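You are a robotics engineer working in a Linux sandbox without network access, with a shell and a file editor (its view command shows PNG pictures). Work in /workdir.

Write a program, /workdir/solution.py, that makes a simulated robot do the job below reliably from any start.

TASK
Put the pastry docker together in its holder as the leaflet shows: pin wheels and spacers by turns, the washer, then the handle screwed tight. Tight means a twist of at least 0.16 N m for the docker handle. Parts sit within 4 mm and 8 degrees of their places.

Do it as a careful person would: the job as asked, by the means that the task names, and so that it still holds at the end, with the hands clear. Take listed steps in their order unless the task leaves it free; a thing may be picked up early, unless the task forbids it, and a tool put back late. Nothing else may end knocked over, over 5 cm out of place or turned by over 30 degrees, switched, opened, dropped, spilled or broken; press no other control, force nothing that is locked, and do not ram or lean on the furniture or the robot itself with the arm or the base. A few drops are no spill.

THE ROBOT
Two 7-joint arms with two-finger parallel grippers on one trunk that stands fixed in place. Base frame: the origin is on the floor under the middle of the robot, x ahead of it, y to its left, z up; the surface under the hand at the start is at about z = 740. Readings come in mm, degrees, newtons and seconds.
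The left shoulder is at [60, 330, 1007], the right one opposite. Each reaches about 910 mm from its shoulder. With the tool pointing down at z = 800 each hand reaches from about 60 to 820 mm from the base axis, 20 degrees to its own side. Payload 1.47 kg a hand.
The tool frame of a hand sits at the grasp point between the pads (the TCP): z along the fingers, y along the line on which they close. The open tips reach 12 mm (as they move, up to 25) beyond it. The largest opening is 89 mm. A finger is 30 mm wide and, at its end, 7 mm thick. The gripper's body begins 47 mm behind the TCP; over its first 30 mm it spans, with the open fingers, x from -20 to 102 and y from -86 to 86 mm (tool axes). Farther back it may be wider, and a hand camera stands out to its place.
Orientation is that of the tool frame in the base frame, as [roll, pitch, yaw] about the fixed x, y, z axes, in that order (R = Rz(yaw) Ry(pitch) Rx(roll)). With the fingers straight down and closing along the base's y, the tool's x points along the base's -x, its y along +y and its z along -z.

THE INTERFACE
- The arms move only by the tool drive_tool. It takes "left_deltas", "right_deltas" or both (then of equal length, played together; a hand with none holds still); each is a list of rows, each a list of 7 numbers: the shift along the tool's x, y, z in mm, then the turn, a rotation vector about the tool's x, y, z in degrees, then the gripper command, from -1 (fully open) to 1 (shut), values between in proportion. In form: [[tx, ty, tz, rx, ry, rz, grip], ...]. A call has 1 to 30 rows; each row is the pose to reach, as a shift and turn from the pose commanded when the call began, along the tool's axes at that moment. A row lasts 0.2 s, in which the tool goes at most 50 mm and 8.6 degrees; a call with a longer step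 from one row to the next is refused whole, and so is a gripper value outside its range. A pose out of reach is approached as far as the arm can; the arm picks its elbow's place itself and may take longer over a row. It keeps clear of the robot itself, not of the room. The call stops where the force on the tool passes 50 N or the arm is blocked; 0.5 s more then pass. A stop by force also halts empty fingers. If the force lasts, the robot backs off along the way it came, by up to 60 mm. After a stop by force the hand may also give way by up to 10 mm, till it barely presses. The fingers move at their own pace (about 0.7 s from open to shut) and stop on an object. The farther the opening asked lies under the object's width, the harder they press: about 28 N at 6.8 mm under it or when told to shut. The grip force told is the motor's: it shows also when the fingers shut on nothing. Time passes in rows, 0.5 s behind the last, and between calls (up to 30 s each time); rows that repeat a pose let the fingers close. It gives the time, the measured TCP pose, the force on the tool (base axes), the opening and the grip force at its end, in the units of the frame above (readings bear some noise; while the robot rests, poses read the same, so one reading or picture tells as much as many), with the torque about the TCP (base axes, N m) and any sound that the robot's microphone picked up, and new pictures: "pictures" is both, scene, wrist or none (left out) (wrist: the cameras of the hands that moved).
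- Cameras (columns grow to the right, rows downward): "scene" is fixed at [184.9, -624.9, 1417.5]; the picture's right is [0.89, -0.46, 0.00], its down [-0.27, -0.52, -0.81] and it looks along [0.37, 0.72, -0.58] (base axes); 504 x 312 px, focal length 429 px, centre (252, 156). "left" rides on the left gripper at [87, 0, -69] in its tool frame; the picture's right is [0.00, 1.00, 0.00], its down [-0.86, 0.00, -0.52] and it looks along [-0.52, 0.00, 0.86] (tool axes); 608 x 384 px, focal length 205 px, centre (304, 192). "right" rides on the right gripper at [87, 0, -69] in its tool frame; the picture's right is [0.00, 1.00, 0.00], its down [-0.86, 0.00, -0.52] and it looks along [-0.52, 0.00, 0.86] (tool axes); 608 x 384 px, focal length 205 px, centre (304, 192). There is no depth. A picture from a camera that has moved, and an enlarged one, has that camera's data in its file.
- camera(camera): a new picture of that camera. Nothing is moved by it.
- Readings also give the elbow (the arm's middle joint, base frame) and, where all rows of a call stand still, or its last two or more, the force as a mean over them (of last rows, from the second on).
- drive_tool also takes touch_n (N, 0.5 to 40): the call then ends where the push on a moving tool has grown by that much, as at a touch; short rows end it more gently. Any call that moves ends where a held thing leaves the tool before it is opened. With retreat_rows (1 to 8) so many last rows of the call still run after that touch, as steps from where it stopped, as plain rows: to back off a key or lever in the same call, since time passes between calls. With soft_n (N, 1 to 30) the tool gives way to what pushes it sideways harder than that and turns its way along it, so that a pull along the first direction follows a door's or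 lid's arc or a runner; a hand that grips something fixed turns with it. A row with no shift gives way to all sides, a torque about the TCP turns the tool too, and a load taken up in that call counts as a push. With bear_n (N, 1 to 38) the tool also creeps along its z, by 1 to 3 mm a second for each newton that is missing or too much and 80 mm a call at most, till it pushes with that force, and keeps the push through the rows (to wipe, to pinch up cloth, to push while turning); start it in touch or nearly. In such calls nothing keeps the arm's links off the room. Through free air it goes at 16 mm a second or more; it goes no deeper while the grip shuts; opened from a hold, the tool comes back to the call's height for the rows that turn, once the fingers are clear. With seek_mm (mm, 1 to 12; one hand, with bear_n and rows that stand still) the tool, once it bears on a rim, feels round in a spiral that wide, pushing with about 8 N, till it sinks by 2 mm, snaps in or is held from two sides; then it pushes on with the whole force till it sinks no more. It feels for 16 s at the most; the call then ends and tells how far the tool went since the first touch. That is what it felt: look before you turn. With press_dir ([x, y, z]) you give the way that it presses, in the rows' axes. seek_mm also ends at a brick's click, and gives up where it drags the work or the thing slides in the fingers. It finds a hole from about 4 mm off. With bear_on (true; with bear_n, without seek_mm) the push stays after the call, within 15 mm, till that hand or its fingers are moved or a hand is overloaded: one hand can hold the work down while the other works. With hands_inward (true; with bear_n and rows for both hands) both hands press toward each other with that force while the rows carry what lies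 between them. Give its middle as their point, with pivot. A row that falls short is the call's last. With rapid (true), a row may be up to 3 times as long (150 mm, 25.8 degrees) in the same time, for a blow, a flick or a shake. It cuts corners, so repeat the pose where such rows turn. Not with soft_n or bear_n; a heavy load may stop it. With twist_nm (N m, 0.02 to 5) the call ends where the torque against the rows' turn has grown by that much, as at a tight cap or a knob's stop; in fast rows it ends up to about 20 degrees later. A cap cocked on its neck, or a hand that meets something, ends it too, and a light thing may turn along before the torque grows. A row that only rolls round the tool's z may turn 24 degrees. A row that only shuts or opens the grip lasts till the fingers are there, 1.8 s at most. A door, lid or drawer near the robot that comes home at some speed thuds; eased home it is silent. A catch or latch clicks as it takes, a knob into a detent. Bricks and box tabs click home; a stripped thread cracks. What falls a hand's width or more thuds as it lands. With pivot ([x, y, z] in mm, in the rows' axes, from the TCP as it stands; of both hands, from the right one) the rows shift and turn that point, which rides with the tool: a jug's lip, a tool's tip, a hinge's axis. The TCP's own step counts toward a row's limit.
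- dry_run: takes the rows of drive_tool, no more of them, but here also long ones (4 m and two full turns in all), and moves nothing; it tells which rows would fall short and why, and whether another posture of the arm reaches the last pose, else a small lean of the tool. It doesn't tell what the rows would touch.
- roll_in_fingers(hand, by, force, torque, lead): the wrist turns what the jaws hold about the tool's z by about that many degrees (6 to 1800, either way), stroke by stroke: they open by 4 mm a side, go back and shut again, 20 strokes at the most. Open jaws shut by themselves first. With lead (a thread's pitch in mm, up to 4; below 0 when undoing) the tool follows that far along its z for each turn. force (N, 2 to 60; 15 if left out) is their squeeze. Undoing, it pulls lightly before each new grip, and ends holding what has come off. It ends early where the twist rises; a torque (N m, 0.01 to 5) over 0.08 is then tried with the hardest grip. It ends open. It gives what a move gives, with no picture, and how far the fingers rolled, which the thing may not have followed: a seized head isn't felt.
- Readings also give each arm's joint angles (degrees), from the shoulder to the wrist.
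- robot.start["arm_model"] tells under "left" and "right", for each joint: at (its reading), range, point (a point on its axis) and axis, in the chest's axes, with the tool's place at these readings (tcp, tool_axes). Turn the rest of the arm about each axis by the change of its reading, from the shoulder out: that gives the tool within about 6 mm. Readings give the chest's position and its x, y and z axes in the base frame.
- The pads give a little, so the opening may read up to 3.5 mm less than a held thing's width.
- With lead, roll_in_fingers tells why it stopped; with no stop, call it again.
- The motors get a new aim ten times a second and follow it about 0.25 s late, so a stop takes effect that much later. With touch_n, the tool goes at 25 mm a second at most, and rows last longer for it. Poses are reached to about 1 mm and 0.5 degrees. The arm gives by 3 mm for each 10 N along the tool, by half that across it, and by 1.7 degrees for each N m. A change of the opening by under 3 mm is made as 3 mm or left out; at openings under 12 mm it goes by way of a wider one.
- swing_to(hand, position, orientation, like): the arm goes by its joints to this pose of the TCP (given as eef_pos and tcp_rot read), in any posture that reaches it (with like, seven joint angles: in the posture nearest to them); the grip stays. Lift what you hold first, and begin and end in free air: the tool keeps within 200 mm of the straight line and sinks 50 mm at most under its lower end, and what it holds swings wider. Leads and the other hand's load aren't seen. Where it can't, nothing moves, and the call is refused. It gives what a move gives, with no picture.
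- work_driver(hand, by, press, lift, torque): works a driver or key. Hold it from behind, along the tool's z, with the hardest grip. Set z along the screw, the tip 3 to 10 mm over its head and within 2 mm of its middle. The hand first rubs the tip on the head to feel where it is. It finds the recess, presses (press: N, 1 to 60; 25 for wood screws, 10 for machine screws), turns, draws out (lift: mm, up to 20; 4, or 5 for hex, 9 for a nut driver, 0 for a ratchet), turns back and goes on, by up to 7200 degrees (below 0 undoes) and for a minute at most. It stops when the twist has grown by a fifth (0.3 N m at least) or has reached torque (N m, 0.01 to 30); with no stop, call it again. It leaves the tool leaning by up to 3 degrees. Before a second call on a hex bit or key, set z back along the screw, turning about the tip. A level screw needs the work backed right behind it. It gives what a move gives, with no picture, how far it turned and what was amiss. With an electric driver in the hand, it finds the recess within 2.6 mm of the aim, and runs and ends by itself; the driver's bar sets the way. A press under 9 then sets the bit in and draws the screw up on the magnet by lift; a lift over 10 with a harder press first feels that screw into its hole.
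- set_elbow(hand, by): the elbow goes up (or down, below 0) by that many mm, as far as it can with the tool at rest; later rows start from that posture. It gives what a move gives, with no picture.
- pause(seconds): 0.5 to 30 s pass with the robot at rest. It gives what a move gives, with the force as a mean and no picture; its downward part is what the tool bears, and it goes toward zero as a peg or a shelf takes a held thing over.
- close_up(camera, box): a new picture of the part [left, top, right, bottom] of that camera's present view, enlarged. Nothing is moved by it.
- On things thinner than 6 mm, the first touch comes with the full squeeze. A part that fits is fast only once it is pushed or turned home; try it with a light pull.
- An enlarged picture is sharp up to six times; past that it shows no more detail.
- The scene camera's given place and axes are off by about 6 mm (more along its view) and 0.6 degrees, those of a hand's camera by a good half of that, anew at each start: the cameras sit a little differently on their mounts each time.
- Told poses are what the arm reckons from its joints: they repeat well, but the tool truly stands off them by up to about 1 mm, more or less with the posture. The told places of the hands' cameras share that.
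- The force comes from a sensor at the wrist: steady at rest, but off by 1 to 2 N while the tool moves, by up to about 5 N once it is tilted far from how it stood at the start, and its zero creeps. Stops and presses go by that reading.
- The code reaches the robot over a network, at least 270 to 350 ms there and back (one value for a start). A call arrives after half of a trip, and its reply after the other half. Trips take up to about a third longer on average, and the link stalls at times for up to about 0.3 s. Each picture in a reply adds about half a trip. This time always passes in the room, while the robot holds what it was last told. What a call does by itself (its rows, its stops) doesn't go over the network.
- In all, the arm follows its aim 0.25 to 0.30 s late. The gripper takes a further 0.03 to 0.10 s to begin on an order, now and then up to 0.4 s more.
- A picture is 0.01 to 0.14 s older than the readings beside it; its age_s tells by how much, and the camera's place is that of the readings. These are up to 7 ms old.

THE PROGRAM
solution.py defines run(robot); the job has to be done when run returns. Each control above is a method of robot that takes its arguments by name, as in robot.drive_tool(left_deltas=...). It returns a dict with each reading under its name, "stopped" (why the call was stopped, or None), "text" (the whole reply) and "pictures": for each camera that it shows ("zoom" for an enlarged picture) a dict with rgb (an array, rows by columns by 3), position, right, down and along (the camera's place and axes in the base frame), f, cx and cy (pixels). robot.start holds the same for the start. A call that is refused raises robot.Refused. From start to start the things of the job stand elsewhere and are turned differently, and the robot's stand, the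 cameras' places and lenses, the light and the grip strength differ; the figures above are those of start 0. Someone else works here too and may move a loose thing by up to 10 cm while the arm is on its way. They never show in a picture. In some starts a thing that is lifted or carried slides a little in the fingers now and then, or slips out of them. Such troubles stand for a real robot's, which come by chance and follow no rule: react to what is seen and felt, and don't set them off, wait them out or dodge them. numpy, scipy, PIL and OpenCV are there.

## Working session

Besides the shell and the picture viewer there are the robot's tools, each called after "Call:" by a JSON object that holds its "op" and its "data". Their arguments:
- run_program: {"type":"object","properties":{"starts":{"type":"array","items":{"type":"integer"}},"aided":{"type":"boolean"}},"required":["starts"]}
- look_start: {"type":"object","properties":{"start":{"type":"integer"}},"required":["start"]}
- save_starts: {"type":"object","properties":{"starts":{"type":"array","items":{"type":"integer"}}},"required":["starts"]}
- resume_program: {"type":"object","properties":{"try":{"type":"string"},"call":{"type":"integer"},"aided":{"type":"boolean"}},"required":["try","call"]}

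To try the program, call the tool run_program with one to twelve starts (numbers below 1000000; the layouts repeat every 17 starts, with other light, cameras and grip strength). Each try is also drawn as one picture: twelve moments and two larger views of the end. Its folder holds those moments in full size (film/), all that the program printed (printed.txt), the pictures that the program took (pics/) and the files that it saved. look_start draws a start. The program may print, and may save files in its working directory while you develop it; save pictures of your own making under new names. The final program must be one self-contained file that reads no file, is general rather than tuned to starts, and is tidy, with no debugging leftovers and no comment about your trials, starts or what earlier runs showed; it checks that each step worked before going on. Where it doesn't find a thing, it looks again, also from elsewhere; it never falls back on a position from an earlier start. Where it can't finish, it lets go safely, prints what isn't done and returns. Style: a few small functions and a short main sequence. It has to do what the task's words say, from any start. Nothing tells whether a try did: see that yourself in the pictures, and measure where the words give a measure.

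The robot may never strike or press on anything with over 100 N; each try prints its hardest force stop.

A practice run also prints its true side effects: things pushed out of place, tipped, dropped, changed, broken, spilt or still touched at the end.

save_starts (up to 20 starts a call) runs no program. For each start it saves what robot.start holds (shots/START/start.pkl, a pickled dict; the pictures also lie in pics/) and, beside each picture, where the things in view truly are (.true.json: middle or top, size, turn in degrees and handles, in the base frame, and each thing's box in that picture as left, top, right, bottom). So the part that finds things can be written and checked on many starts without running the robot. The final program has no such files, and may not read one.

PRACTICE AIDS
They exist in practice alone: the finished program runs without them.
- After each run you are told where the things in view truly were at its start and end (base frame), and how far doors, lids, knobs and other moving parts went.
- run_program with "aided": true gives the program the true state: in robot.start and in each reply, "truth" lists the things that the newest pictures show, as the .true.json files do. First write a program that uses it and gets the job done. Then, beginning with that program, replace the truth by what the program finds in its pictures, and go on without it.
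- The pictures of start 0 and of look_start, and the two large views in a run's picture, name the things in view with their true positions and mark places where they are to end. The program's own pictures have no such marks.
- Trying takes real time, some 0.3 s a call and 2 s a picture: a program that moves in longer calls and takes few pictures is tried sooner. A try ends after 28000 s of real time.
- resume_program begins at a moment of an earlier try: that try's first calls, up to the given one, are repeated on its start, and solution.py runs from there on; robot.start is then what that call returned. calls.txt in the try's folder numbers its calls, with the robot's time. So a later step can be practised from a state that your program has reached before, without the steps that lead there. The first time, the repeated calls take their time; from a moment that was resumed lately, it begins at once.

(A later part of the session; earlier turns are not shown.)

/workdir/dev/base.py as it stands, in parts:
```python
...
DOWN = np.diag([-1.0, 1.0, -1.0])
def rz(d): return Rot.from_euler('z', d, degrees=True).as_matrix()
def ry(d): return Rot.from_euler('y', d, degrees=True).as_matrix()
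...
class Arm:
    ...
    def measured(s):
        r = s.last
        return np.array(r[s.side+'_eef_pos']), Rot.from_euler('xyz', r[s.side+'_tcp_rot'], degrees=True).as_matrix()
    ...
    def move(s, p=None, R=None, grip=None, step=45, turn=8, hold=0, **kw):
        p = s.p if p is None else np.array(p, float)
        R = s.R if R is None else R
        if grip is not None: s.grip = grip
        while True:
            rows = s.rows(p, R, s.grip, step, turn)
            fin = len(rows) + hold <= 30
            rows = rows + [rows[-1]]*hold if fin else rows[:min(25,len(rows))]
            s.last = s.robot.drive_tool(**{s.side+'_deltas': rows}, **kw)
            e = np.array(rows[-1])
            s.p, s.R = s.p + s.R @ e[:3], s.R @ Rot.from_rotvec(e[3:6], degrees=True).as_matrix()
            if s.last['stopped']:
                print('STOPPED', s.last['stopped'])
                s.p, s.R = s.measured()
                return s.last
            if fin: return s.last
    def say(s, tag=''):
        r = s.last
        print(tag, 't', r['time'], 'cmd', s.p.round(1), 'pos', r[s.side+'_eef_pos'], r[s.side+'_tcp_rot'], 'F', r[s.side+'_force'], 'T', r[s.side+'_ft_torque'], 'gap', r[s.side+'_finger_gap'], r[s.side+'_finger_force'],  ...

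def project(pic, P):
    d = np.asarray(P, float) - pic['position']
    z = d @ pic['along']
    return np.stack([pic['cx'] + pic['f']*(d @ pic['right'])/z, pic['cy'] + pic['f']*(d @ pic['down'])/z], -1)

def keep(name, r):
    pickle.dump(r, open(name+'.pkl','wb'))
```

```bash
cd /workdir && ls -R runs/003_start0 | head -70; cat runs/003_start0/printed.txt | cut -c1-400 | head -40; cat runs/003_start0/calls.txt | cut -c1-200
```

```text
runs/003_start0:
axle.png
calls.txt
film
film.png
leaf.png
leaf2.png
parts.png
pics
printed.txt
solution.py
wheels.png
z_axle.pkl
z_axle.png
z_handle.pkl
z_handle.png
z_leaf.pkl
z_leaf.png
z_spacer.pkl
z_spacer.png
z_tip.pkl
z_tip.png
z_washer.pkl
z_washer.png
z_wheel.pkl
z_wheel.png

runs/003_start0/film:
00_0s.png
01_0s.png
02_7s.png
03_7s.png
04_7s.png
05_12s.png
06_12s.png
07_18s.png
08_18s.png
09_18s.png
10_18s.png
11_18s.png

runs/003_start0/pics:
000_left.json
000_left.png
000_right.json
000_right.png
000_scene.json
000_scene.png
001_right.json
001_right.png
002_right.json
002_right.png
003_zoom.json
003_zoom.png
004_right.json
004_right.png
006_zoom.json
006_zoom.png
007_zoom.json
007_zoom.png
009_right.json
009_right.png
010_zoom.json
010_zoom.png
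012_zoom.json
012_zoom.png
013_zoom.json
013_zoom.png
014_left.json
014_left.png
 t 2.1 cmd [ 640.  -20. 1050.] pos [640.0, -19.5, 1051.2] [180.0, 25.1, -180.0] F [-0.2, 0.0, 0.4] T [0.01, -0.03, -0.01] gap 88.7 0.1 J [33.5, 19.2, -1.9, 86.3, -15.3, 53.8, -141.4]
time: 2.1
left_eef_pos: [407.1, 219.5, 1057.3]
left_tcp_rot: [180.0, 0.1, -180.0]
left_force: [0.3, 0.0, -0.1]
left_ft_torque: [-0.01, 0.06, 0.0]
left_finger_gap: 88.7
left_finger_force: 0.0
left_joint angles: [52.1, -25.9, -27.7, 123.8, -11.9, 79.6, -151.0]
left_elbow: [25.9, 412.9, 1290.9]
right_eef_pos: [640.0, -19.5, 1051.2]
right_tcp_rot: [180.0, 25.1, -180.0]
right_force: [-0.2, 0.0, 0.4]
right_ft_torque: [0.01, -0.03, -0.01]
right_finger_gap: 88.7
right_finger_force: 0.1
right_joint angles: [33.5, 19.2, -1.9, 86.3, -15.3, 53.8, -141.4]
right_elbow: [183.0, -250.8, 1266.2]
right joints allow a turn about the tool's z of: [350.0, -30.0]
chest position: [-0.2, 0.2, 1006.9]
chest axes: [[1.0, 0.0, 0.0], [0.0, 1.0, 0.0], [0.0, 0.0, 1.0]]
 t 3.9 cmd [ 600.  -20. 1080.] pos [599.2, -19.2, 1080.6] [180.0, 10.0, -179.9] F [-0.1, -0.3, 0.0] T [0.06, -0.01, 0.01] gap 88.7 0.0 J [31.2, 23.2, 0.9, 70.2, -5.8, 78.1, -147.2]
z_leaf [129, 117, 477, 337] {'position': array([ 501.3,  -19.6, 1134. ]), 'right': array([2.e-04, 1.e+00, 7.e-04]), 'down': array([ 7.542e-01, -7.000e-04,  6.567e-01]), 'along': array([ 6.567e-01,  3.000e-04, -7.542e-01]), 'f': 358.5, 'cx': 305.7, 'cy': 130.9, 'age_s': 0.055, 'rgb': (384, 608, 3)} ['stopped', 'text', '1.75 times; it has an f, cx and cy of its own', 'truth', 'pictures']
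 t 6.9 cmd [520. -20. 930.] pos [520.0, -19.6, 930.7] [-179.9, 30.2, -179.7] F [-0.3, -0.5, 0.2] T [0.07, -0.03, 0.03] gap 88.7 0.1 J [38.1, 5.9, -0.4, 124.7, -37.5, 30.1, -112.9]
z_axle [129, 92, 477, 312] {'position': array([410. , -20.5, 947.2]), 'right': array([-2.6e-03,  1.0e+00, -1.0e-04]), 'down': array([0.4816, 0.0013, 0.8764]), 'along': array([ 0.8764,  0.0022, -0.4816]), 'f': 358.5, 'cx': 305.7, 'cy': 174.5, 'age_s': 0.025, 'rgb': (384, 608, 3)} ['stopped', 'text', '1.75 times; it has an f, cx and cy of its own', 'truth', 'pictures']
z_tip [253, 235, 354, 299] {'position': array([410. , -20.5, 947.2]), 'right': array([-2.7e-03,  1.0e+00, -2.0e-04]), 'down': array([0.4817, 0.0014, 0.8764]), 'along': array([ 0.8764,  0.0022, -0.4816]), 'f': 1232.2, 'cx': 307.0, 'cy': -258.0, 'age_s': 0.041, 'rgb': (384, 608, 3)} ['stopped', 'text', '6.00 times; it has an f, cx and cy of its own', 'truth', 'pictures']
 t 11.6 cmd [ 620. -190.  860.] pos [620.6, -189.4, 860.6] [180.0, -0.1, -180.0] F [0.5, -0.2, 0.5] T [0.03, 0.06, 0.0] gap 88.7 0.0 J [21.1, 27.1, -8.3, 98.9, 4.6, 54.5, -168.9]
z_handle [153, 127, 343, 247] {'position': array([ 533.3, -189.7,  929.9]), 'right': array([6.e-04, 1.e+00, 4.e-04]), 'down': array([ 8.557e-01, -6.000e-04,  5.174e-01]), 'along': array([ 5.174e-01,  1.000e-04, -8.557e-01]), 'f': 657.2, 'cx': 483.2, 'cy': 208.0, 'age_s': 0.044, 'rgb': (384, 608, 3)} ['stopped', 'text', '3.20 times; it has an f, cx and cy of its own', 'truth', 'pictures']
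z_spacer [246, 98, 347, 162] {'position': array([ 533.2, -189.7,  929.8]), 'right': array([6.e-04, 1.e+00, 4.e-04]), 'down': array([ 8.559e-01, -6.000e-04,  5.172e-01]), 'along': array([ 5.172e-01,  1.000e-04, -8.559e-01]), 'f': 1232.2, 'cx': 349.0, 'cy': 564.0, 'age_s': 0.04, 'rgb': (384, 608, 3)} ['stopped', 'text', '6.00 times; it has an f, cx and cy of its own', 'truth', 'pictures']
z_washer [313, 178, 414, 242] {'position': array([ 533.2, -189.7,  929.9]), 'right': array([6.e-04, 1.e+00, 4.e-04]), 'down': array([ 8.558e-01, -6.000e-04,  5.173e-01]), 'along': array([ 5.173e-01,  1.000e-04, -8.558e-01]), 'f': 1232.2, 'cx': -53.0, 'cy': 84.0, 'age_s': 0.046, 'rgb': (384, 608, 3)} ['stopped', 'text', '6.00 times; it has an f, cx and cy of its own', 'truth', 'pictures']
 t 16.9 cmd [630. 150. 860.] pos [629.5, 149.6, 861.3] [180.0, 0.1, -180.0] F [0.2, -0.2, 0.0] T [0.04, 0.04, -0.01] gap 88.7 0.0 J [42.7, 34.3, -31.3, 92.8, 20.0, 58.6, -174.8]
z_wheel [282, 81, 441, 181] {'position': array([542.3, 149.6, 930. ]), 'right': array([0.0019, 1.    , 0.0012]), 'down': array([ 0.8553, -0.0022,  0.5181]), 'along': array([ 5.181e-01, -1.000e-04, -8.553e-01]), 'f': 785.3, 'cx': 84.1, 'cy': 425.3, 'age_s': 0.041, 'rgb': (384, 608, 3)} ['stopped', 'text', '3.82 times; it has an f, cx and cy of its own', 'truth', 'pictures']
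1 2.1 s drive_tool
2 3.9 s drive_tool
3 4.5 s close_up
4 6.9 s drive_tool
5 7.5 s close_up
6 8.1 s close_up
7 10.2 s drive_tool
8 11.6 s drive_tool
9 12.3 s close_up
10 12.9 s close_up
11 13.5 s close_up
12 16.9 s drive_tool
13 17.5 s close_up
```

```bash
cd /workdir && cat > dev/mont.py <<'EOF'
import sys
from PIL import Image, ImageDraw
def mont(files, out, cols=2, size=None):
    ims=[Image.open(f).convert('RGB') for f in files]
    w,h = size or (max(i.width for i in ims), max(i.height for i in ims))
    W=Image.new('RGB',(w*cols,h*((len(ims)+cols-1)//cols)))
    for k,(im,f) in enumerate(zip(ims,files)):
        if size: 
            s=min(w/im.width,h/im.height); im=im.resize((int(im.width*s),int(im.height*s)),Image.LANCZOS)
        W.paste(im,((k%cols)*w,(k//cols)*h))
        ImageDraw.Draw(W).text(((k%cols)*w+3,(k//cols)*h+3),f.split('/')[-1],fill=(255,0,255))
    W.save(out)
if __name__=='__main__':
    a=sys.argv
    sz=None
    if 'x' in a[2]:
        c,w,h=map(int,a[2].split('x')); sz=(w,h)
    else: c=int(a[2])
    mont(a[3:],a[1],c,sz)
EOF
R=runs/003_start0; python3 dev/mont.py v/m.png 3 $R/{leaf,z_leaf,z_axle,z_tip,parts,z_handle,z_spacer,z_washer,z_wheel}.png
```

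```text
(no output)
```

View /workdir/v/m.png

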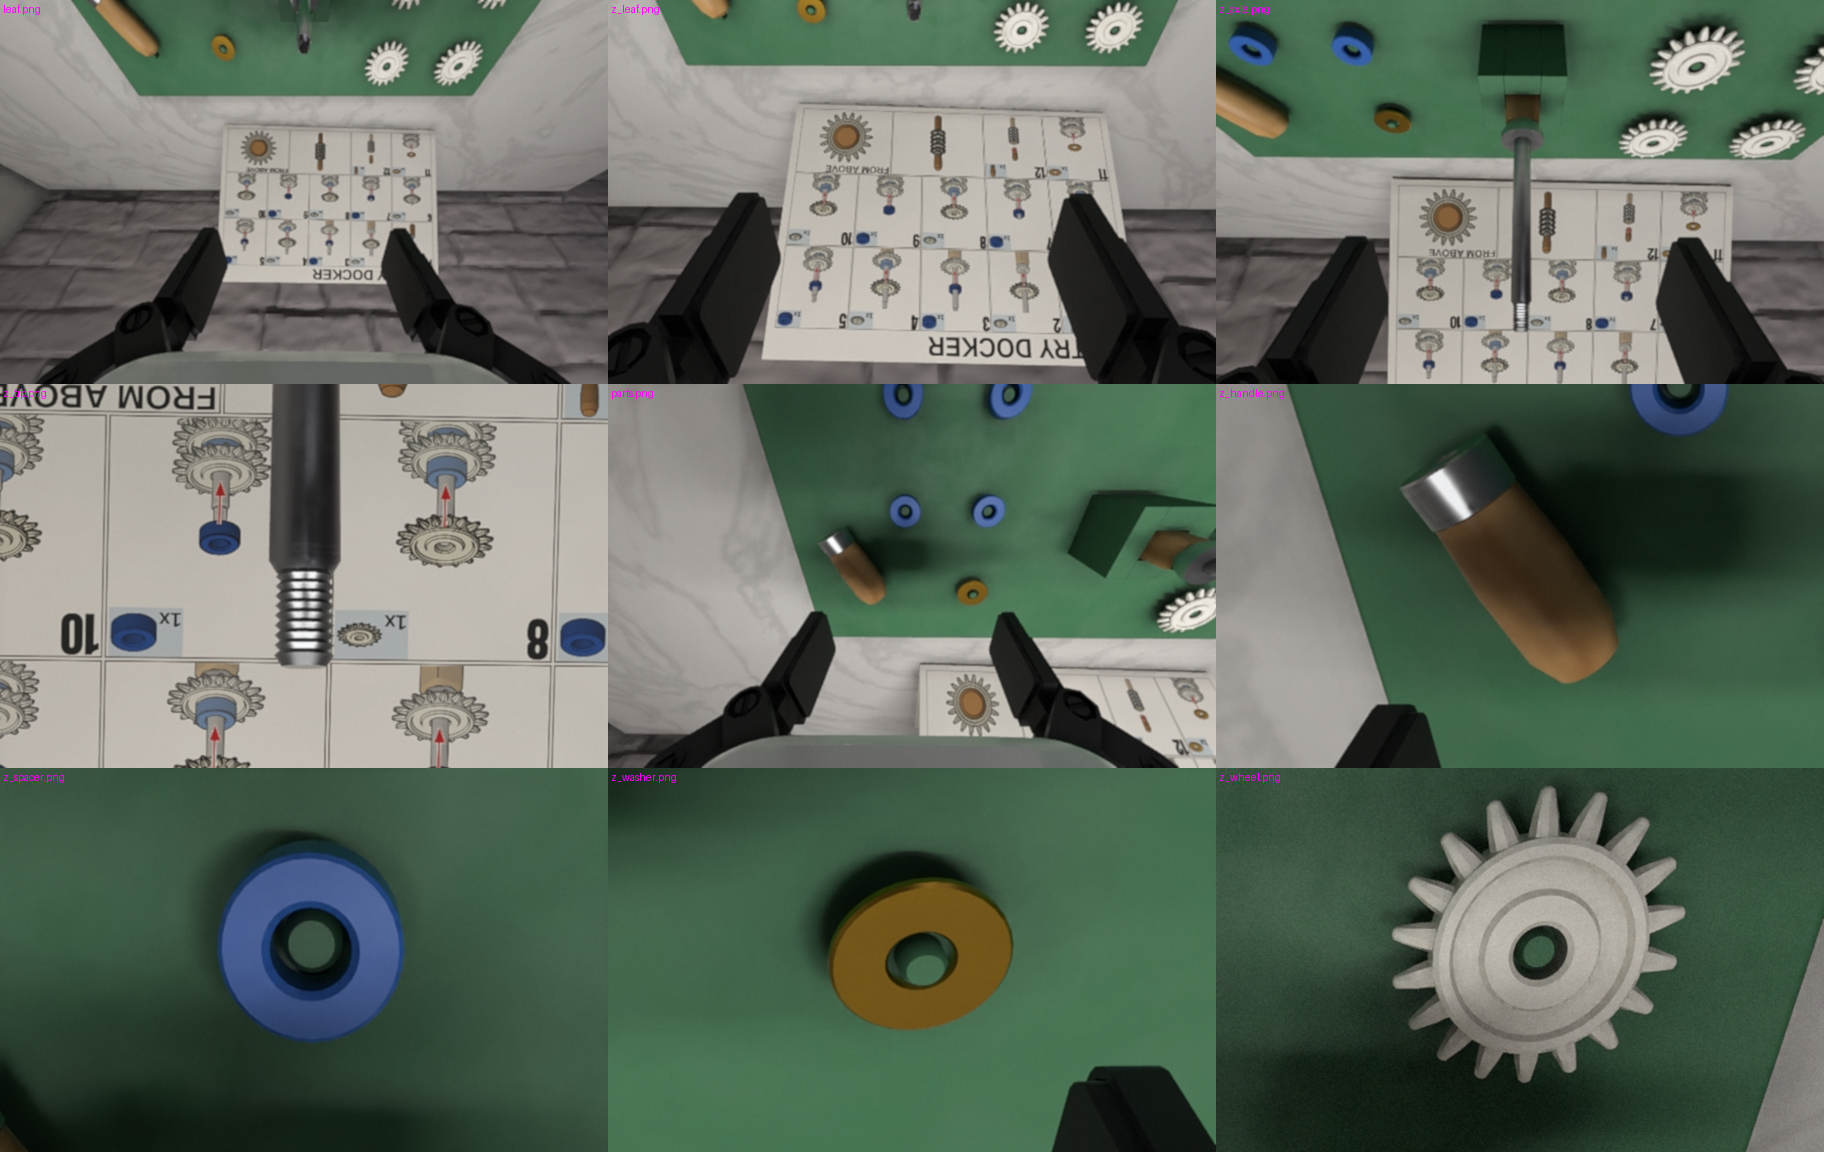

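```bash
cd /workdir && cat >> dev/base.py <<'EOF'

def zoom(robot, cam, pic, P, half, name):
    u, v = project(pic, P)
    box = [int(max(0,u-half*608/384)), int(max(0,v-half)), int(min(608,u+half*608/384)), int(min(384,v+half))]
    r = robot.close_up(camera=cam, box=box)
    z = r['pictures']['zoom']
    Image.fromarray(z['rgb']).save(name+'.png')
    keep(name, r)
    return z
EOF
cat > dev/e2.py <<'EOF'
def run(robot):
    A = Arm(robot, 'right')
    A.move([500, -20, 1000]); A.say()
    A.move([500, -20, 800]); A.say()
    for g in [-1, -0.7, -0.4, -0.1, 0.2, 0.45, 0.7, 1.0]:
        A.move([500, -20, 790], DOWN, grip=g, hold=4); A.say(f'g {g}')
        r = A.move([500, -20, 760], step=1, touch_n=2); A.say('touch')
        if g in (-1,): print(r['text'])
        A.move([500, -20, 790], DOWN)
    A.move([500, -20, 1000], DOWN, grip=-1)
    r = A.move([700, 20, 1080], ry(-15) @ DOWN, pictures='wrist'); A.say()
    pic = r['pictures']['right']
    Image.fromarray(pic['rgb']).save('leaf.png')
    zoom(robot, 'right', pic, [897, 27, 873], 100, 'z_leaf')
    zoom(robot, 'right', pic, [870, -30, 790], 50, 'z_leaf2')
    r = A.move([500, -200, 1000], DOWN)
    r = A.move([590, -215, 835], rz(-30) @ ry(-25) @ DOWN, pictures='wrist'); A.say()
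    pic = r['pictures']['right']
    Image.fromarray(pic['rgb']).save('low.png')
    zoom(robot, 'right', pic, [626, -240, 768], 45, 'z_handle')
    zoom(robot, 'right', pic, [655, -130, 764], 32, 'z_washer')
    zoom(robot, 'right', pic, [575, -130, 764], 32, 'z_spacer')
    for k, yaw in enumerate([-90, -150, 150]):
        r = A.move([590, -215, 900], rz(yaw) @ DOWN, pictures='wrist'); A.say()
        print(r['text'][-300:])
        pic = r['pictures']['right']
        Image.fromarray(pic['rgb']).save(f'yaw{k}.png')
EOF
cat dev/base.py dev/e2.py > solution.py
```

```text
(no output)
```

Call:
{"op": "run_program", "data": {"starts": [0], "aided": true}}

```text
start 0: the program ran to its end; ended at 84 s after 38 calls; force stops 0; side effects: none; picture: runs/004_start0/film.png
truly, at the start (base frame, mm): pin wheel middle [675.0, 195.0, 767.0], turned -90.0 degrees; spacer middle [505.0, -130.0, 764.0], turned -90.0 degrees; pin wheel middle [675.0, 95.0, 767.0], turned -83.0 degrees; spacer middle [505.0, -195.0, 764.0], turned -90.0 degrees; pin wheel middle [585.0, 195.0, 767.0], turned -76.0 degrees; spacer middle [575.0, -130.0, 764.0], turned -90.0 degrees; pin wheel middle [585.0, 95.0, 767.0], turned -69.0 degrees; spacer middle [575.0, -195.0, 764.0], turned -90.0 degrees; pin wheel middle [502.0, 145.0, 767.0], turned -62.0 degrees; brass washer middle [655.0, -130.0, 764.0], turned -90.0 degrees; docker handle middle [626.0, -240.0, 768.0], turned 120.0 degrees; docker axle middle [590.0, -20.0, 844.0], turned -90.0 degrees; green prep board middle [590.0, -20.0, 770.0], turned -90.0 degrees
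truly, at the end (base frame, mm): pin wheel middle [675.0, 195.0, 767.0], turned -90.0 degrees; spacer middle [505.0, -130.0, 764.0], turned -90.0 degrees; pin wheel middle [675.0, 95.0, 767.0], turned -83.0 degrees; spacer middle [505.0, -195.0, 764.0], turned -90.0 degrees; pin wheel middle [585.0, 195.0, 767.0], turned -76.0 degrees; spacer middle [575.0, -130.0, 764.0], turned -90.0 degrees; pin wheel middle [585.0, 95.0, 767.0], turned -69.0 degrees; spacer middle [575.0, -195.0, 764.0], turned -90.0 degrees; pin wheel middle [502.0, 145.0, 767.0], turned -62.0 degrees; brass washer middle [655.0, -130.0, 764.0], turned -90.0 degrees; docker handle middle [626.0, -240.0, 768.0], turned 120.0 degrees; docker axle middle [590.0, -20.0, 844.0], turned -90.0 degrees; green prep board middle [590.0, -20.0, 770.0], turned -90.0 degrees; docker leaflet middle [897.0, 27.0, 873.0], turned -92.0 degrees
] pos [500.0, -20.1, 780.5] [179.8, -0.3, -180.0] F [-0.2, -0.4, 0.1] T [0.05, -0.03, 0.0] gap 12.8 0.2 J [33.5, 28.1, 1.6, 112.1, -0.6, 40.0, -144.5]
g 1.0 t 58.0 cmd [500. -20. 790.] pos [499.9, -20.2, 789.9] [-180.0, 0.1, -180.0] F [-0.2, 0.0, -0.2] T [0.0, -0.03, 0.0] gap 0.0 22.7 J [33.7, 26.8, 1.5, 112.3, -1.1, 40.8, -144.0]
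STOPPED stopped in row 13 (right hand): the force on the tool changed by as much as was asked; the commanded pose now lies on the row's line, as far along as the tool got
touch t 61.4 cmd [500.5 -20.  779.5] pos [500.5, -20.0, 779.5] [-180.0, 0.1, -180.0] F [-0.1, -0.4, 0.0] T [0.05, 0.0, 0.0] gap 0.0 21.5 J [33.6, 28.1, 1.7, 112.3, -1.3, 39.6, -143.9]
 t 66.7 cmd [ 700.   20. 1080.] pos [672.2, 15.5, 1069.2] [-179.7, 13.1, -179.9] F [0.2, -0.8, -0.4] T [0.11, 0.01, 0.03] gap 88.7 0.0 J [31.8, 55.0, 1.0, 20.0, -8.0, 93.9, -149.1]
 t 73.1 cmd [ 590. -215.  835.] pos [554.0, -219.9, 827.9] [-178.6, 23.3, 150.8] F [-0.4, -0.5, -0.1] T [0.05, -0.08, 0.05] gap 88.7 0.1 J [15.8, 12.4, -0.1, 131.3, -41.8, 26.4, -98.5]
 t 78.1 cmd [ 590. -215.  900.] pos [556.4, -219.5, 892.8] [-177.9, 0.3, 90.2] F [-0.4, -0.4, -0.2] T [0.05, -0.06, -0.01] gap 88.7 0.0 J [14.6, 13.3, -2.2, 112.5, 0.8, 56.3, -78.2]
_gap: 88.7
right_finger_force: 0.0
right_joint angles: [14.6, 13.3, -2.2, 112.5, 0.8, 56.3, -78.2]
right_elbow: [175.0, -301.8, 1280.1]
right joints allow a turn about the tool's z of: [260.0, -100.0]
chest position: [-0.2, 0.2, 1006.9]
chest axes: [[1.0, 0.0, 0.0], [0.0, 1.0, 0.0], [0.0, 0.0, 1.0]]
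 t 80.9 cmd [ 590. -215.  900.] pos [556.6, -219.9, 892.6] [-179.2, 1.7, 30.2] F [-0.1, -0.3, -0.2] T [0.04, -0.01, 0.0] gap 88.7 0.1 J [19.4, 13.3, -7.5, 112.8, 2.4, 55.9, -19.4]
_gap: 88.7
right_finger_force: 0.1
right_joint angles: [19.4, 13.3, -7.5, 112.8, 2.4, 55.9, -19.4]
right_elbow: [173.9, -297.0, 1280.2]
right joints allow a turn about the tool's z of: [200.0, -160.0]
chest position: [-0.2, 0.2, 1006.9]
chest axes: [[1.0, 0.0, 0.0], [0.0, 1.0, 0.0], [0.0, 0.0, 1.0]]
 t 83.7 cmd [ 590. -215.  900.] pos [556.6, -220.1, 893.1] [178.9, 1.5, -30.1] F [-0.1, -0.7, -0.5] T [0.1, -0.01, -0.01] gap 88.7 0.1 J [24.5, 13.5, -12.9, 112.8, 3.9, 56.0, 39.8]
_gap: 88.7
right_finger_force: 0.1
right_joint angles: [24.5, 13.5, -12.9, 112.8, 3.9, 56.0, 39.8]
right_elbow: [171.9, -292.0, 1280.1]
right joints allow a turn about the tool's z of: [140.0, -220.0]
chest position: [-0.2, 0.2, 1006.9]
chest axes: [[1.0, 0.0, 0.0], [0.0, 1.0, 0.0], [0.0, 0.0, 1.0]]
```

```bash
cd /workdir; grep -E "^(g |touch)" runs/004_start0/printed.txt | cut -c1-170; R=runs/004_start0; python3 dev/mont.py v/m.png 3 $R/{z_leaf,z_leaf2,low,z_handle,z_spacer,z_washer,yaw0,yaw1,yaw2}.png
```

```text
g -1 t 7.3 cmd [500. -20. 790.] pos [500.0, -19.7, 790.3] [-180.0, 0.0, 180.0] F [-0.3, -0.4, 0.0] T [0.06, -0.04, 0.0] gap 88.7 0.0 J [36.1, 26.9, -1.0, 112.1, 0.6, 41.0
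touch t 13.1 cmd [500.2 -19.7 767.3] pos [500.2, -19.7, 767.3] [-180.0, 0.0, 180.0] F [-0.2, -0.4, 0.2] T [0.06, -0.02, 0.0] gap 88.7 0.5 J [35.8, 29.6, -0.6, 112.3, 0.5,
g -0.7 t 16.4 cmd [500. -20. 790.] pos [499.6, -20.3, 789.7] [-180.0, 0.1, 180.0] F [0.1, 0.0, 0.1] T [0.0, 0.03, 0.0] gap 76.0 0.0 J [35.6, 26.8, -0.4, 112.4, 0.2, 40.8,
touch t 21.2 cmd [499.8 -20.1 772.1] pos [499.8, -20.1, 772.1] [-180.0, 0.0, 180.0] F [0.2, -0.3, 0.0] T [0.06, 0.01, -0.01] gap 76.0 0.1 J [35.3, 28.9, -0.1, 112.5, 0.1,
g -0.4 t 24.4 cmd [500. -20. 790.] pos [499.5, -20.3, 790.3] [-180.0, 0.1, 180.0] F [-0.4, -0.4, -0.5] T [0.05, -0.06, 0.0] gap 61.9 0.1 J [35.1, 26.7, 0.1, 112.4, -0.1, 
touch t 28.6 cmd [500.2 -19.9 775.9] pos [500.2, -19.9, 775.9] [-180.0, 0.0, 180.0] F [0.0, -0.7, 0.4] T [0.11, 0.0, 0.0] gap 61.9 0.0 J [34.9, 28.5, 0.3, 112.3, -0.3, 39
g -0.1 t 31.8 cmd [500. -20. 790.] pos [500.3, -20.2, 789.8] [-180.0, 0.1, 180.0] F [-0.1, 0.0, 0.1] T [0.0, -0.01, 0.0] gap 48.8 0.1 J [34.7, 26.9, 0.4, 112.2, -0.4, 40.
touch t 35.4 cmd [500.4 -19.9 778.3] pos [500.4, -19.9, 778.3] [-180.0, 0.1, 180.0] F [0.1, -0.3, 0.5] T [0.03, 0.03, 0.01] gap 48.8 0.0 J [34.6, 28.3, 0.6, 112.3, -0.5, 
g 0.2 t 38.6 cmd [500. -20. 790.] pos [500.0, -20.2, 789.7] [-180.0, 0.1, 180.0] F [0.1, 0.0, -0.2] T [-0.01, 0.02, 0.0] gap 36.0 0.1 J [34.5, 26.8, 0.7, 112.4, -0.6, 40.
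touch t 41.9 cmd [500.  -20.2 779.6] pos [500.0, -20.2, 779.6] [-180.0, 0.1, 180.0] F [-0.1, -0.1, 0.5] T [0.01, -0.04, 0.01] gap 36.0 0.0 J [34.3, 28.0, 0.9, 112.4, -0.7
g 0.45 t 45.1 cmd [500. -20. 790.] pos [499.7, -20.3, 790.3] [-180.0, 0.1, 180.0] F [-0.1, -0.4, -0.3] T [0.06, -0.01, 0.0] gap 23.9 0.0 J [34.2, 26.7, 1.0, 112.4, -0.8, 
touch t 48.4 cmd [499.7 -20.1 780.5] pos [499.7, -20.1, 780.5] [-180.0, 0.1, 180.0] F [-0.1, 0.1, -0.1] T [-0.01, -0.01, 0.0] gap 23.9 0.0 J [34.1, 27.9, 1.2, 112.4, -0.9
g 0.7 t 51.6 cmd [500. -20. 790.] pos [500.1, -20.0, 790.0] [179.7, -0.3, -180.0] F [0.4, 0.0, 0.2] T [0.0, 0.05, 0.0] gap 12.8 0.2 J [33.6, 26.9, 1.5, 112.1, -0.4, 41.1,
touch t 54.7 cmd [500.  -20.1 780.5] pos [500.0, -20.1, 780.5] [179.8, -0.3, -180.0] F [-0.2, -0.4, 0.1] T [0.05, -0.03, 0.0] gap 12.8 0.2 J [33.5, 28.1, 1.6, 112.1, -0.6
g 1.0 t 58.0 cmd [500. -20. 790.] pos [499.9, -20.2, 789.9] [-180.0, 0.1, -180.0] F [-0.2, 0.0, -0.2] T [0.0, -0.03, 0.0] gap 0.0 22.7 J [33.7, 26.8, 1.5, 112.3, -1.1, 40
touch t 61.4 cmd [500.5 -20.  779.5] pos [500.5, -20.0, 779.5] [-180.0, 0.1, -180.0] F [-0.1, -0.4, 0.0] T [0.05, 0.0, 0.0] gap 0.0 21.5 J [33.6, 28.1, 1.7, 112.3, -1.3, 
```

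View /workdir/v/m.png

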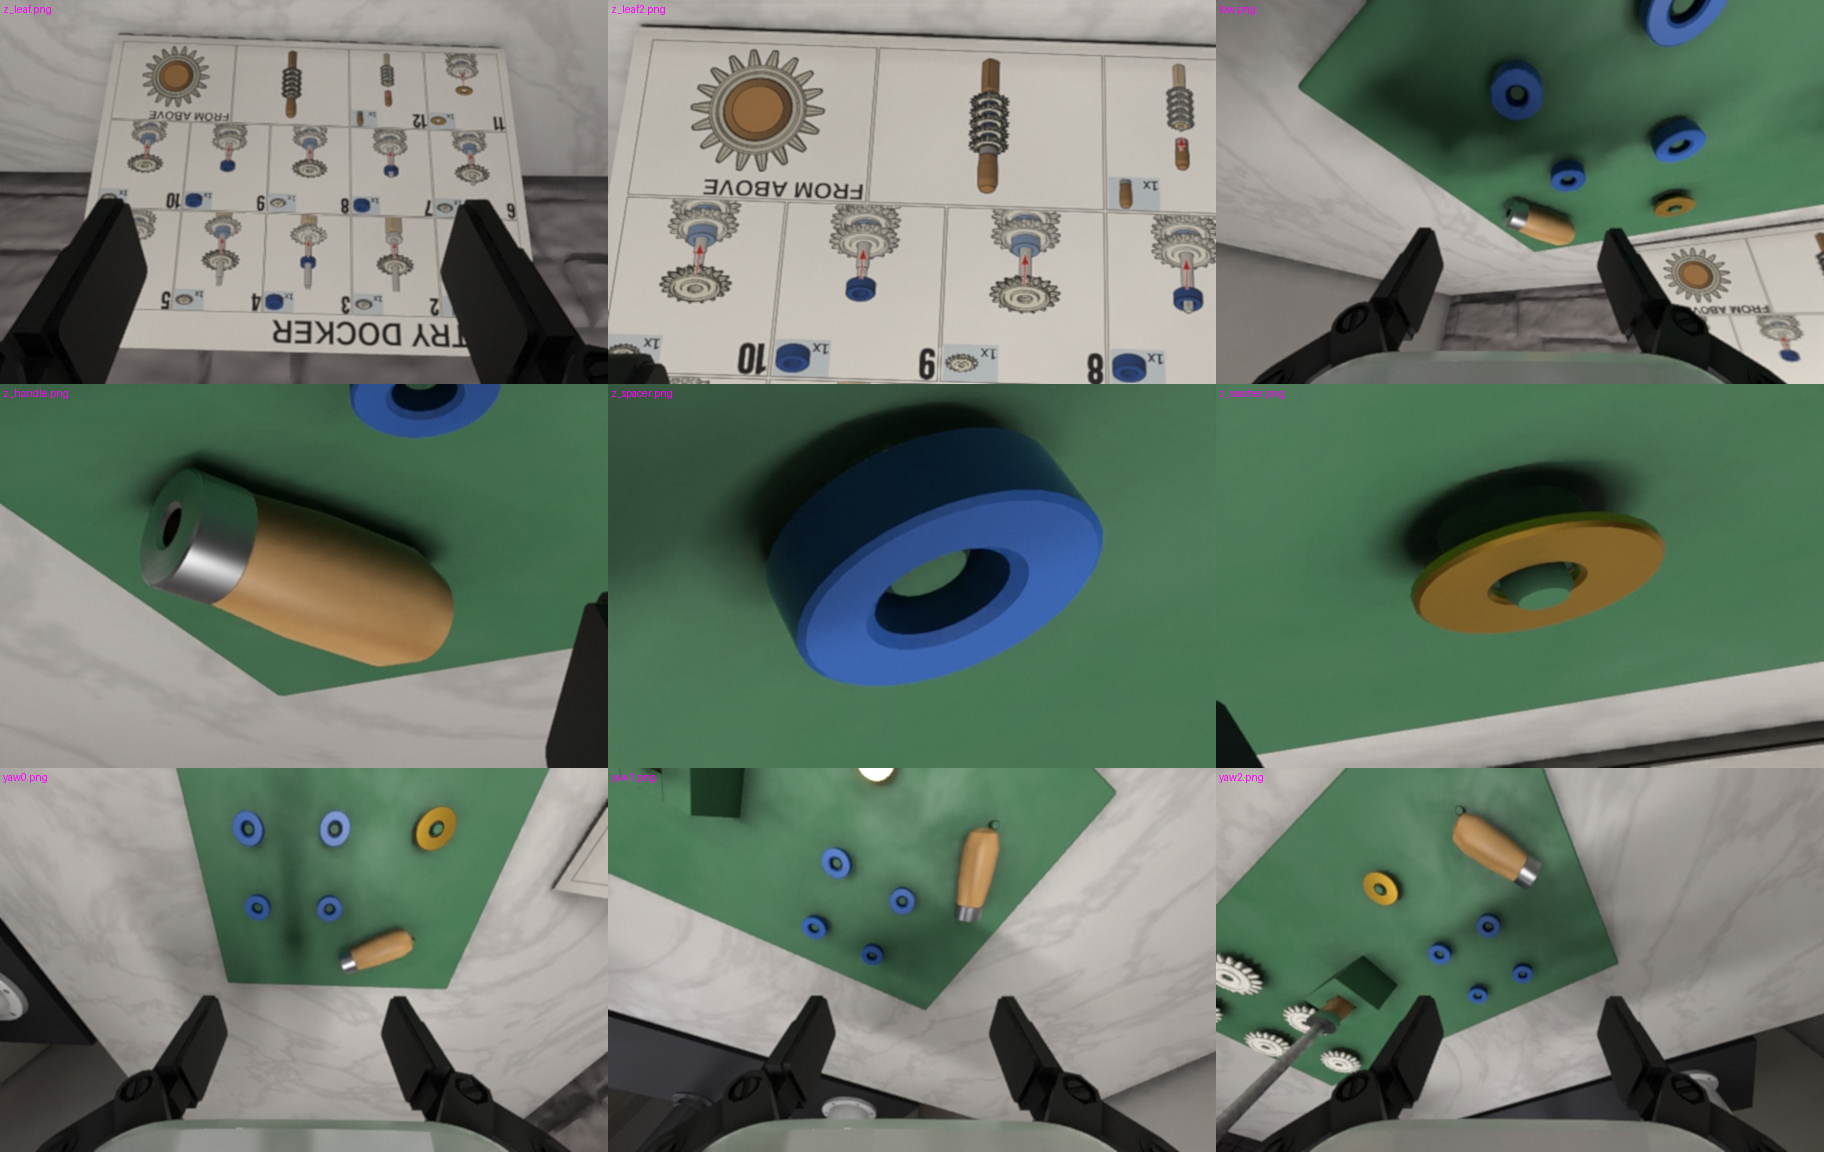

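```bash
cd /workdir && python3 - <<'EOF'
import re
s=open('dev/base.py').read()
s=s.replace("""            if s.last['stopped']:
                print('STOPPED', s.last['stopped'])
                s.p, s.R = s.measured()
                return s.last
""","""            mp, mR = s.measured()
            if s.last['stopped']:
                print('STOPPED', s.last['stopped'])
                s.p, s.R = mp, mR
                return s.last
            if np.linalg.norm(mp - s.p) > 4:
                print('SHORT', s.p.round(1), mp)
                s.p, s.R = mp, mR
                return s.last
""")
s+='''
def gcmd(gap): return float(np.clip(1 - gap/44.4, -1, 1))
def ext(gap): return float(np.interp(gap, [0,12.8,23.9,36,48.8,61.9,76,88.7], [24.5,25.5,25.5,24.6,23.3,20.9,17.1,12.3]))
def things(r, name): return [t for t in r['truth'] if t['name']==name]
def spin(A, yaw0, yaw1, p):
    n = int(np.ceil(abs(yaw1-yaw0)/135)); p0 = A.p.copy()
    for k in range(1, n+1):
        A.move(p0 + (np.array(p)-p0)*k/n, rz(yaw0+(yaw1-yaw0)*k/n) @ DOWN)
'''
open('dev/base.py','w').write(s)
EOF
cat > dev/e3.py <<'EOF'
def place(robot, A, P, dia, ax, off, tag, home):
    P = np.array(P)
    A.move([P[0], P[1], 990], grip=gcmd(dia+16))
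    r = A.move([P[0], P[1], 830], pictures='wrist')
    zoom(robot, A.side, r['pictures'][A.side], P, 55 if dia>40 else 32, tag+'_pre')
    z = 757.5 + ext(dia-2)
    A.move([P[0], P[1], z], step=20); A.say('down')
    A.move(grip=gcmd(dia-10), hold=3); A.say('grip')
    drop = z - P[2]
    A.move([P[0], P[1], z+25], step=10)
    A.move([P[0], P[1], 990])
    r = A.move([ax[0]+off[0], ax[1]+off[1], 932+drop+5+25], pictures='wrist'); A.say('hover')
    zoom(robot, A.side, r['pictures'][A.side], A.p-[0,0,drop+10], 75, tag+'_held')
    print([ (t['name'], t['centre'], t['tilt']) for t in r['truth'] if t['centre'][2]>800])
    A.move([ax[0]+off[0], ax[1]+off[1], 932+drop+5+3]); A.say('above')
    r = A.move([ax[0]+off[0], ax[1]+off[1], 932-40], step=3, touch_n=6, pictures='wrist'); A.say('in')
    print([ (t['name'], t['centre'], t['tilt']) for t in r['truth'] if t['centre'][2]>800])
    if r['stopped']:
        r = robot.drive_tool(**{A.side+'_deltas': [[0,0,0,0,0,0,A.grip]]*5}, bear_n=8, seek_mm=5, pictures='wrist')
        A.last = r; A.p, A.R = A.measured(); A.say('seek'); print([l for l in r['text'].split('\n') if not l.startswith(('left_','right_','chest'))])
        print([ (t['name'], t['centre'], t['tilt']) for t in r['truth'] if t['centre'][2]>800])
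        r = A.move([A.p[0], A.p[1], 932-40], step=3, touch_n=8, pictures='wrist'); A.say('in2')
    r = A.move(grip=gcmd(dia+16), hold=2); A.say('open'); print([l for l in r['text'].split('\n') if not l.startswith(('left_','right_','chest'))])
    A.move([A.p[0], A.p[1], 990])
    r = A.move(home, pictures='wrist')
    print([ (t['name'], t['centre'], t['tilt']) for t in r['truth'] if t['centre'][2]>800])
    zoom(robot, A.side, r['pictures'][A.side], [ax[0],ax[1],875], 70, tag+'_after')

def run(robot):
    A = Arm(robot, 'right'); B = Arm(robot, 'left')
    ax = things(robot.start, 'docker axle')[0]['centre']
    W = [t['centre'] for t in things(robot.start, 'pin wheel')]
    S = [t['centre'] for t in things(robot.start, 'spacer')]
    w = things(robot.start, 'brass washer')[0]['centre']
    hA = [ax[0]-30, ax[1]-170, 990]; hB = [ax[0]-30, ax[1]+170, 990]
    spin(B, 0, 270, hB); B.say()
    spin(A, 0, -270, hA); A.say()
    offs = [(0,0),(0,0),(1,0),(0,1),(2,0),(0,2),(3,0),(0,3),(0,0),(0,0)]
    for k in range(10):
        print('=====', k, offs[k])
        if k==9: place(robot, A, w, 30, ax, offs[k], f'p{k}', hA)
        elif k%2==0: place(robot, B, W[k//2], 57, ax, offs[k], f'p{k}', hB)
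        else: place(robot, A, S[k//2], 24, ax, offs[k], f'p{k}', hA)
EOF
cat dev/base.py dev/e3.py > solution.py
```

```text
(no output)
```

Call:
{"op": "run_program", "data": {"starts": [0], "aided": true}}

```text
start 0: the program ran to its end; ended at 380 s after 164 calls; force stops 0; side effects: none; picture: runs/005_start0/film.png
truly, at the start (base frame, mm): pin wheel middle [675.0, 195.0, 767.0], turned -90.0 degrees; spacer middle [505.0, -130.0, 764.0], turned -90.0 degrees; pin wheel middle [675.0, 95.0, 767.0], turned -83.0 degrees; spacer middle [505.0, -195.0, 764.0], turned -90.0 degrees; pin wheel middle [585.0, 195.0, 767.0], turned -76.0 degrees; spacer middle [575.0, -130.0, 764.0], turned -90.0 degrees; pin wheel middle [585.0, 95.0, 767.0], turned -69.0 degrees; spacer middle [575.0, -195.0, 764.0], turned -90.0 degrees; pin wheel middle [502.0, 145.0, 767.0], turned -62.0 degrees; brass washer middle [655.0, -130.0, 764.0], turned -90.0 degrees; docker handle middle [626.0, -240.0, 768.0], turned 120.0 degrees; docker axle middle [590.0, -20.0, 844.0], turned -90.0 degrees; green prep board middle [590.0, -20.0, 770.0], turned -90.0 degrees
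truly, at the end (base frame, mm): pin wheel middle [590.0, -19.0, 832.0], turned -90.0 degrees; spacer middle [590.0, -20.0, 842.0], turned -91.0 degrees; pin wheel middle [590.0, -19.0, 852.0], turned -82.0 degrees; spacer middle [590.0, -19.0, 862.0], turned -89.0 degrees; pin wheel middle [590.0, -19.0, 871.0], turned -77.0 degrees; spacer middle [590.0, -19.0, 881.0], turned -116.0 degrees; pin wheel middle [590.0, -19.0, 891.0], turned -71.0 degrees; spacer middle [590.0, -19.0, 901.0], turned -77.0 degrees; pin wheel middle [590.0, -19.0, 911.0], turned -62.0 degrees; brass washer middle [590.0, -19.0, 917.0], turned -81.0 degrees; docker handle middle [626.0, -240.0, 768.0], turned 120.0 degrees; docker axle middle [590.0, -20.0, 844.0], turned -90.0 degrees; green prep board middle [590.0, -20.0, 770.0], turned -90.0 degrees; docker leaflet middle [897.0, 27.0, 873.0], turned -92.0 degrees
6] T [-0.01, 0.01, 0.0] gap 29.5 23.1 J [32.9, 29.3, -3.0, 81.6, 0.9, 68.7, 122.1]
[('pin wheel', [589.0, -21.0, 832.0], 0), ('spacer', [590.0, -21.0, 842.0], 0), ('pin wheel', [589.0, -20.0, 852.0], 0), ('spacer', [590.0, -21.0, 862.0], 0), ('pin wheel', [590.0, -21.0, 871.0], 0), ('spacer', [590.0, -21.0, 881.0], 0), ('pin wheel', [590.0, -21.0, 891.0], 0), ('spacer', [590.0, -21.0, 901.0], 0), ('pin wheel', [589.0, -20.0, 911.0], 1), ('brass washer', [590.0, -20.0, 923.0], 0), ('docker axle', [590.0, -20.0, 844.0], 0), ('docker leaflet', [897.0, 27.0, 873.0], 0)]
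seek t 372.4 cmd [590.6 -24.4 941.5] pos [590.6, -24.4, 941.5] [-178.8, 0.2, -92.2] F [0.1, 3.2, 7.6] T [0.15, 0.03, -0.01] gap 29.5 23.1 J [32.6, 28.2, -3.2, 83.4, 1.2, 67.3, 121.5]
['time: 372.4', "right joints allow a turn about the tool's z of: [60.0, -320.0]", 'the right tool went since the first touch: [-0.3, -5.1, 0.2]']
[('pin wheel', [590.0, -21.0, 832.0], 1), ('spacer', [590.0, -22.0, 842.0], 1), ('pin wheel', [590.0, -22.0, 852.0], 1), ('spacer', [590.0, -22.0, 862.0], 1), ('pin wheel', [590.0, -22.0, 872.0], 1), ('spacer', [590.0, -22.0, 882.0], 1), ('pin wheel', [590.0, -23.0, 891.0], 1), ('spacer', [590.0, -23.0, 901.0], 1), ('pin wheel', [590.0, -23.0, 911.0], 1), ('brass washer', [591.0, -24.0, 923.0], 1), ('docker axle', [590.0, -21.0, 844.0], 1), ('docker leaflet', [897.0, 27.0, 873.0], 0)]
STOPPED stopped in row 4 (right hand): the force on the tool changed by as much as was asked; the commanded pose now lies on the row's line, as far along as the tool got
in2 t 374.2 cmd [590.3 -24.1 941.6] pos [590.3, -24.1, 941.6] [-178.6, 0.5, -92.1] F [-0.3, -0.1, 0.5] T [0.08, -0.03, 0.0] gap 29.5 22.6 J [32.6, 27.9, -3.2, 83.9, 1.3, 66.8, 121.4]
open t 376.3 cmd [590.3 -24.1 941.6] pos [590.5, -24.2, 941.1] [-178.6, 0.5, -92.1] F [0.1, 0.0, -0.1] T [0.01, 0.01, 0.0] gap 45.5 0.0 J [32.6, 27.9, -3.2, 83.9, 1.3, 66.8, 121.4]
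['time: 376.3', "right joints allow a turn about the tool's z of: [60.0, -320.0]"]
[('pin wheel', [590.0, -19.0, 832.0], 0), ('spacer', [590.0, -20.0, 842.0], 0), ('pin wheel', [590.0, -19.0, 852.0], 0), ('spacer', [590.0, -19.0, 862.0], 0), ('pin wheel', [590.0, -19.0, 871.0], 0), ('spacer', [590.0, -19.0, 881.0], 0), ('pin wheel', [590.0, -19.0, 891.0], 0), ('spacer', [590.0, -19.0, 901.0], 0), ('pin wheel', [590.0, -19.0, 911.0], 0), ('brass washer', [590.0, -19.0, 917.0], 0), ('docker axle', [590.0, -20.0, 844.0], 0), ('docker leaflet', [897.0, 27.0, 873.0], 0)]
```

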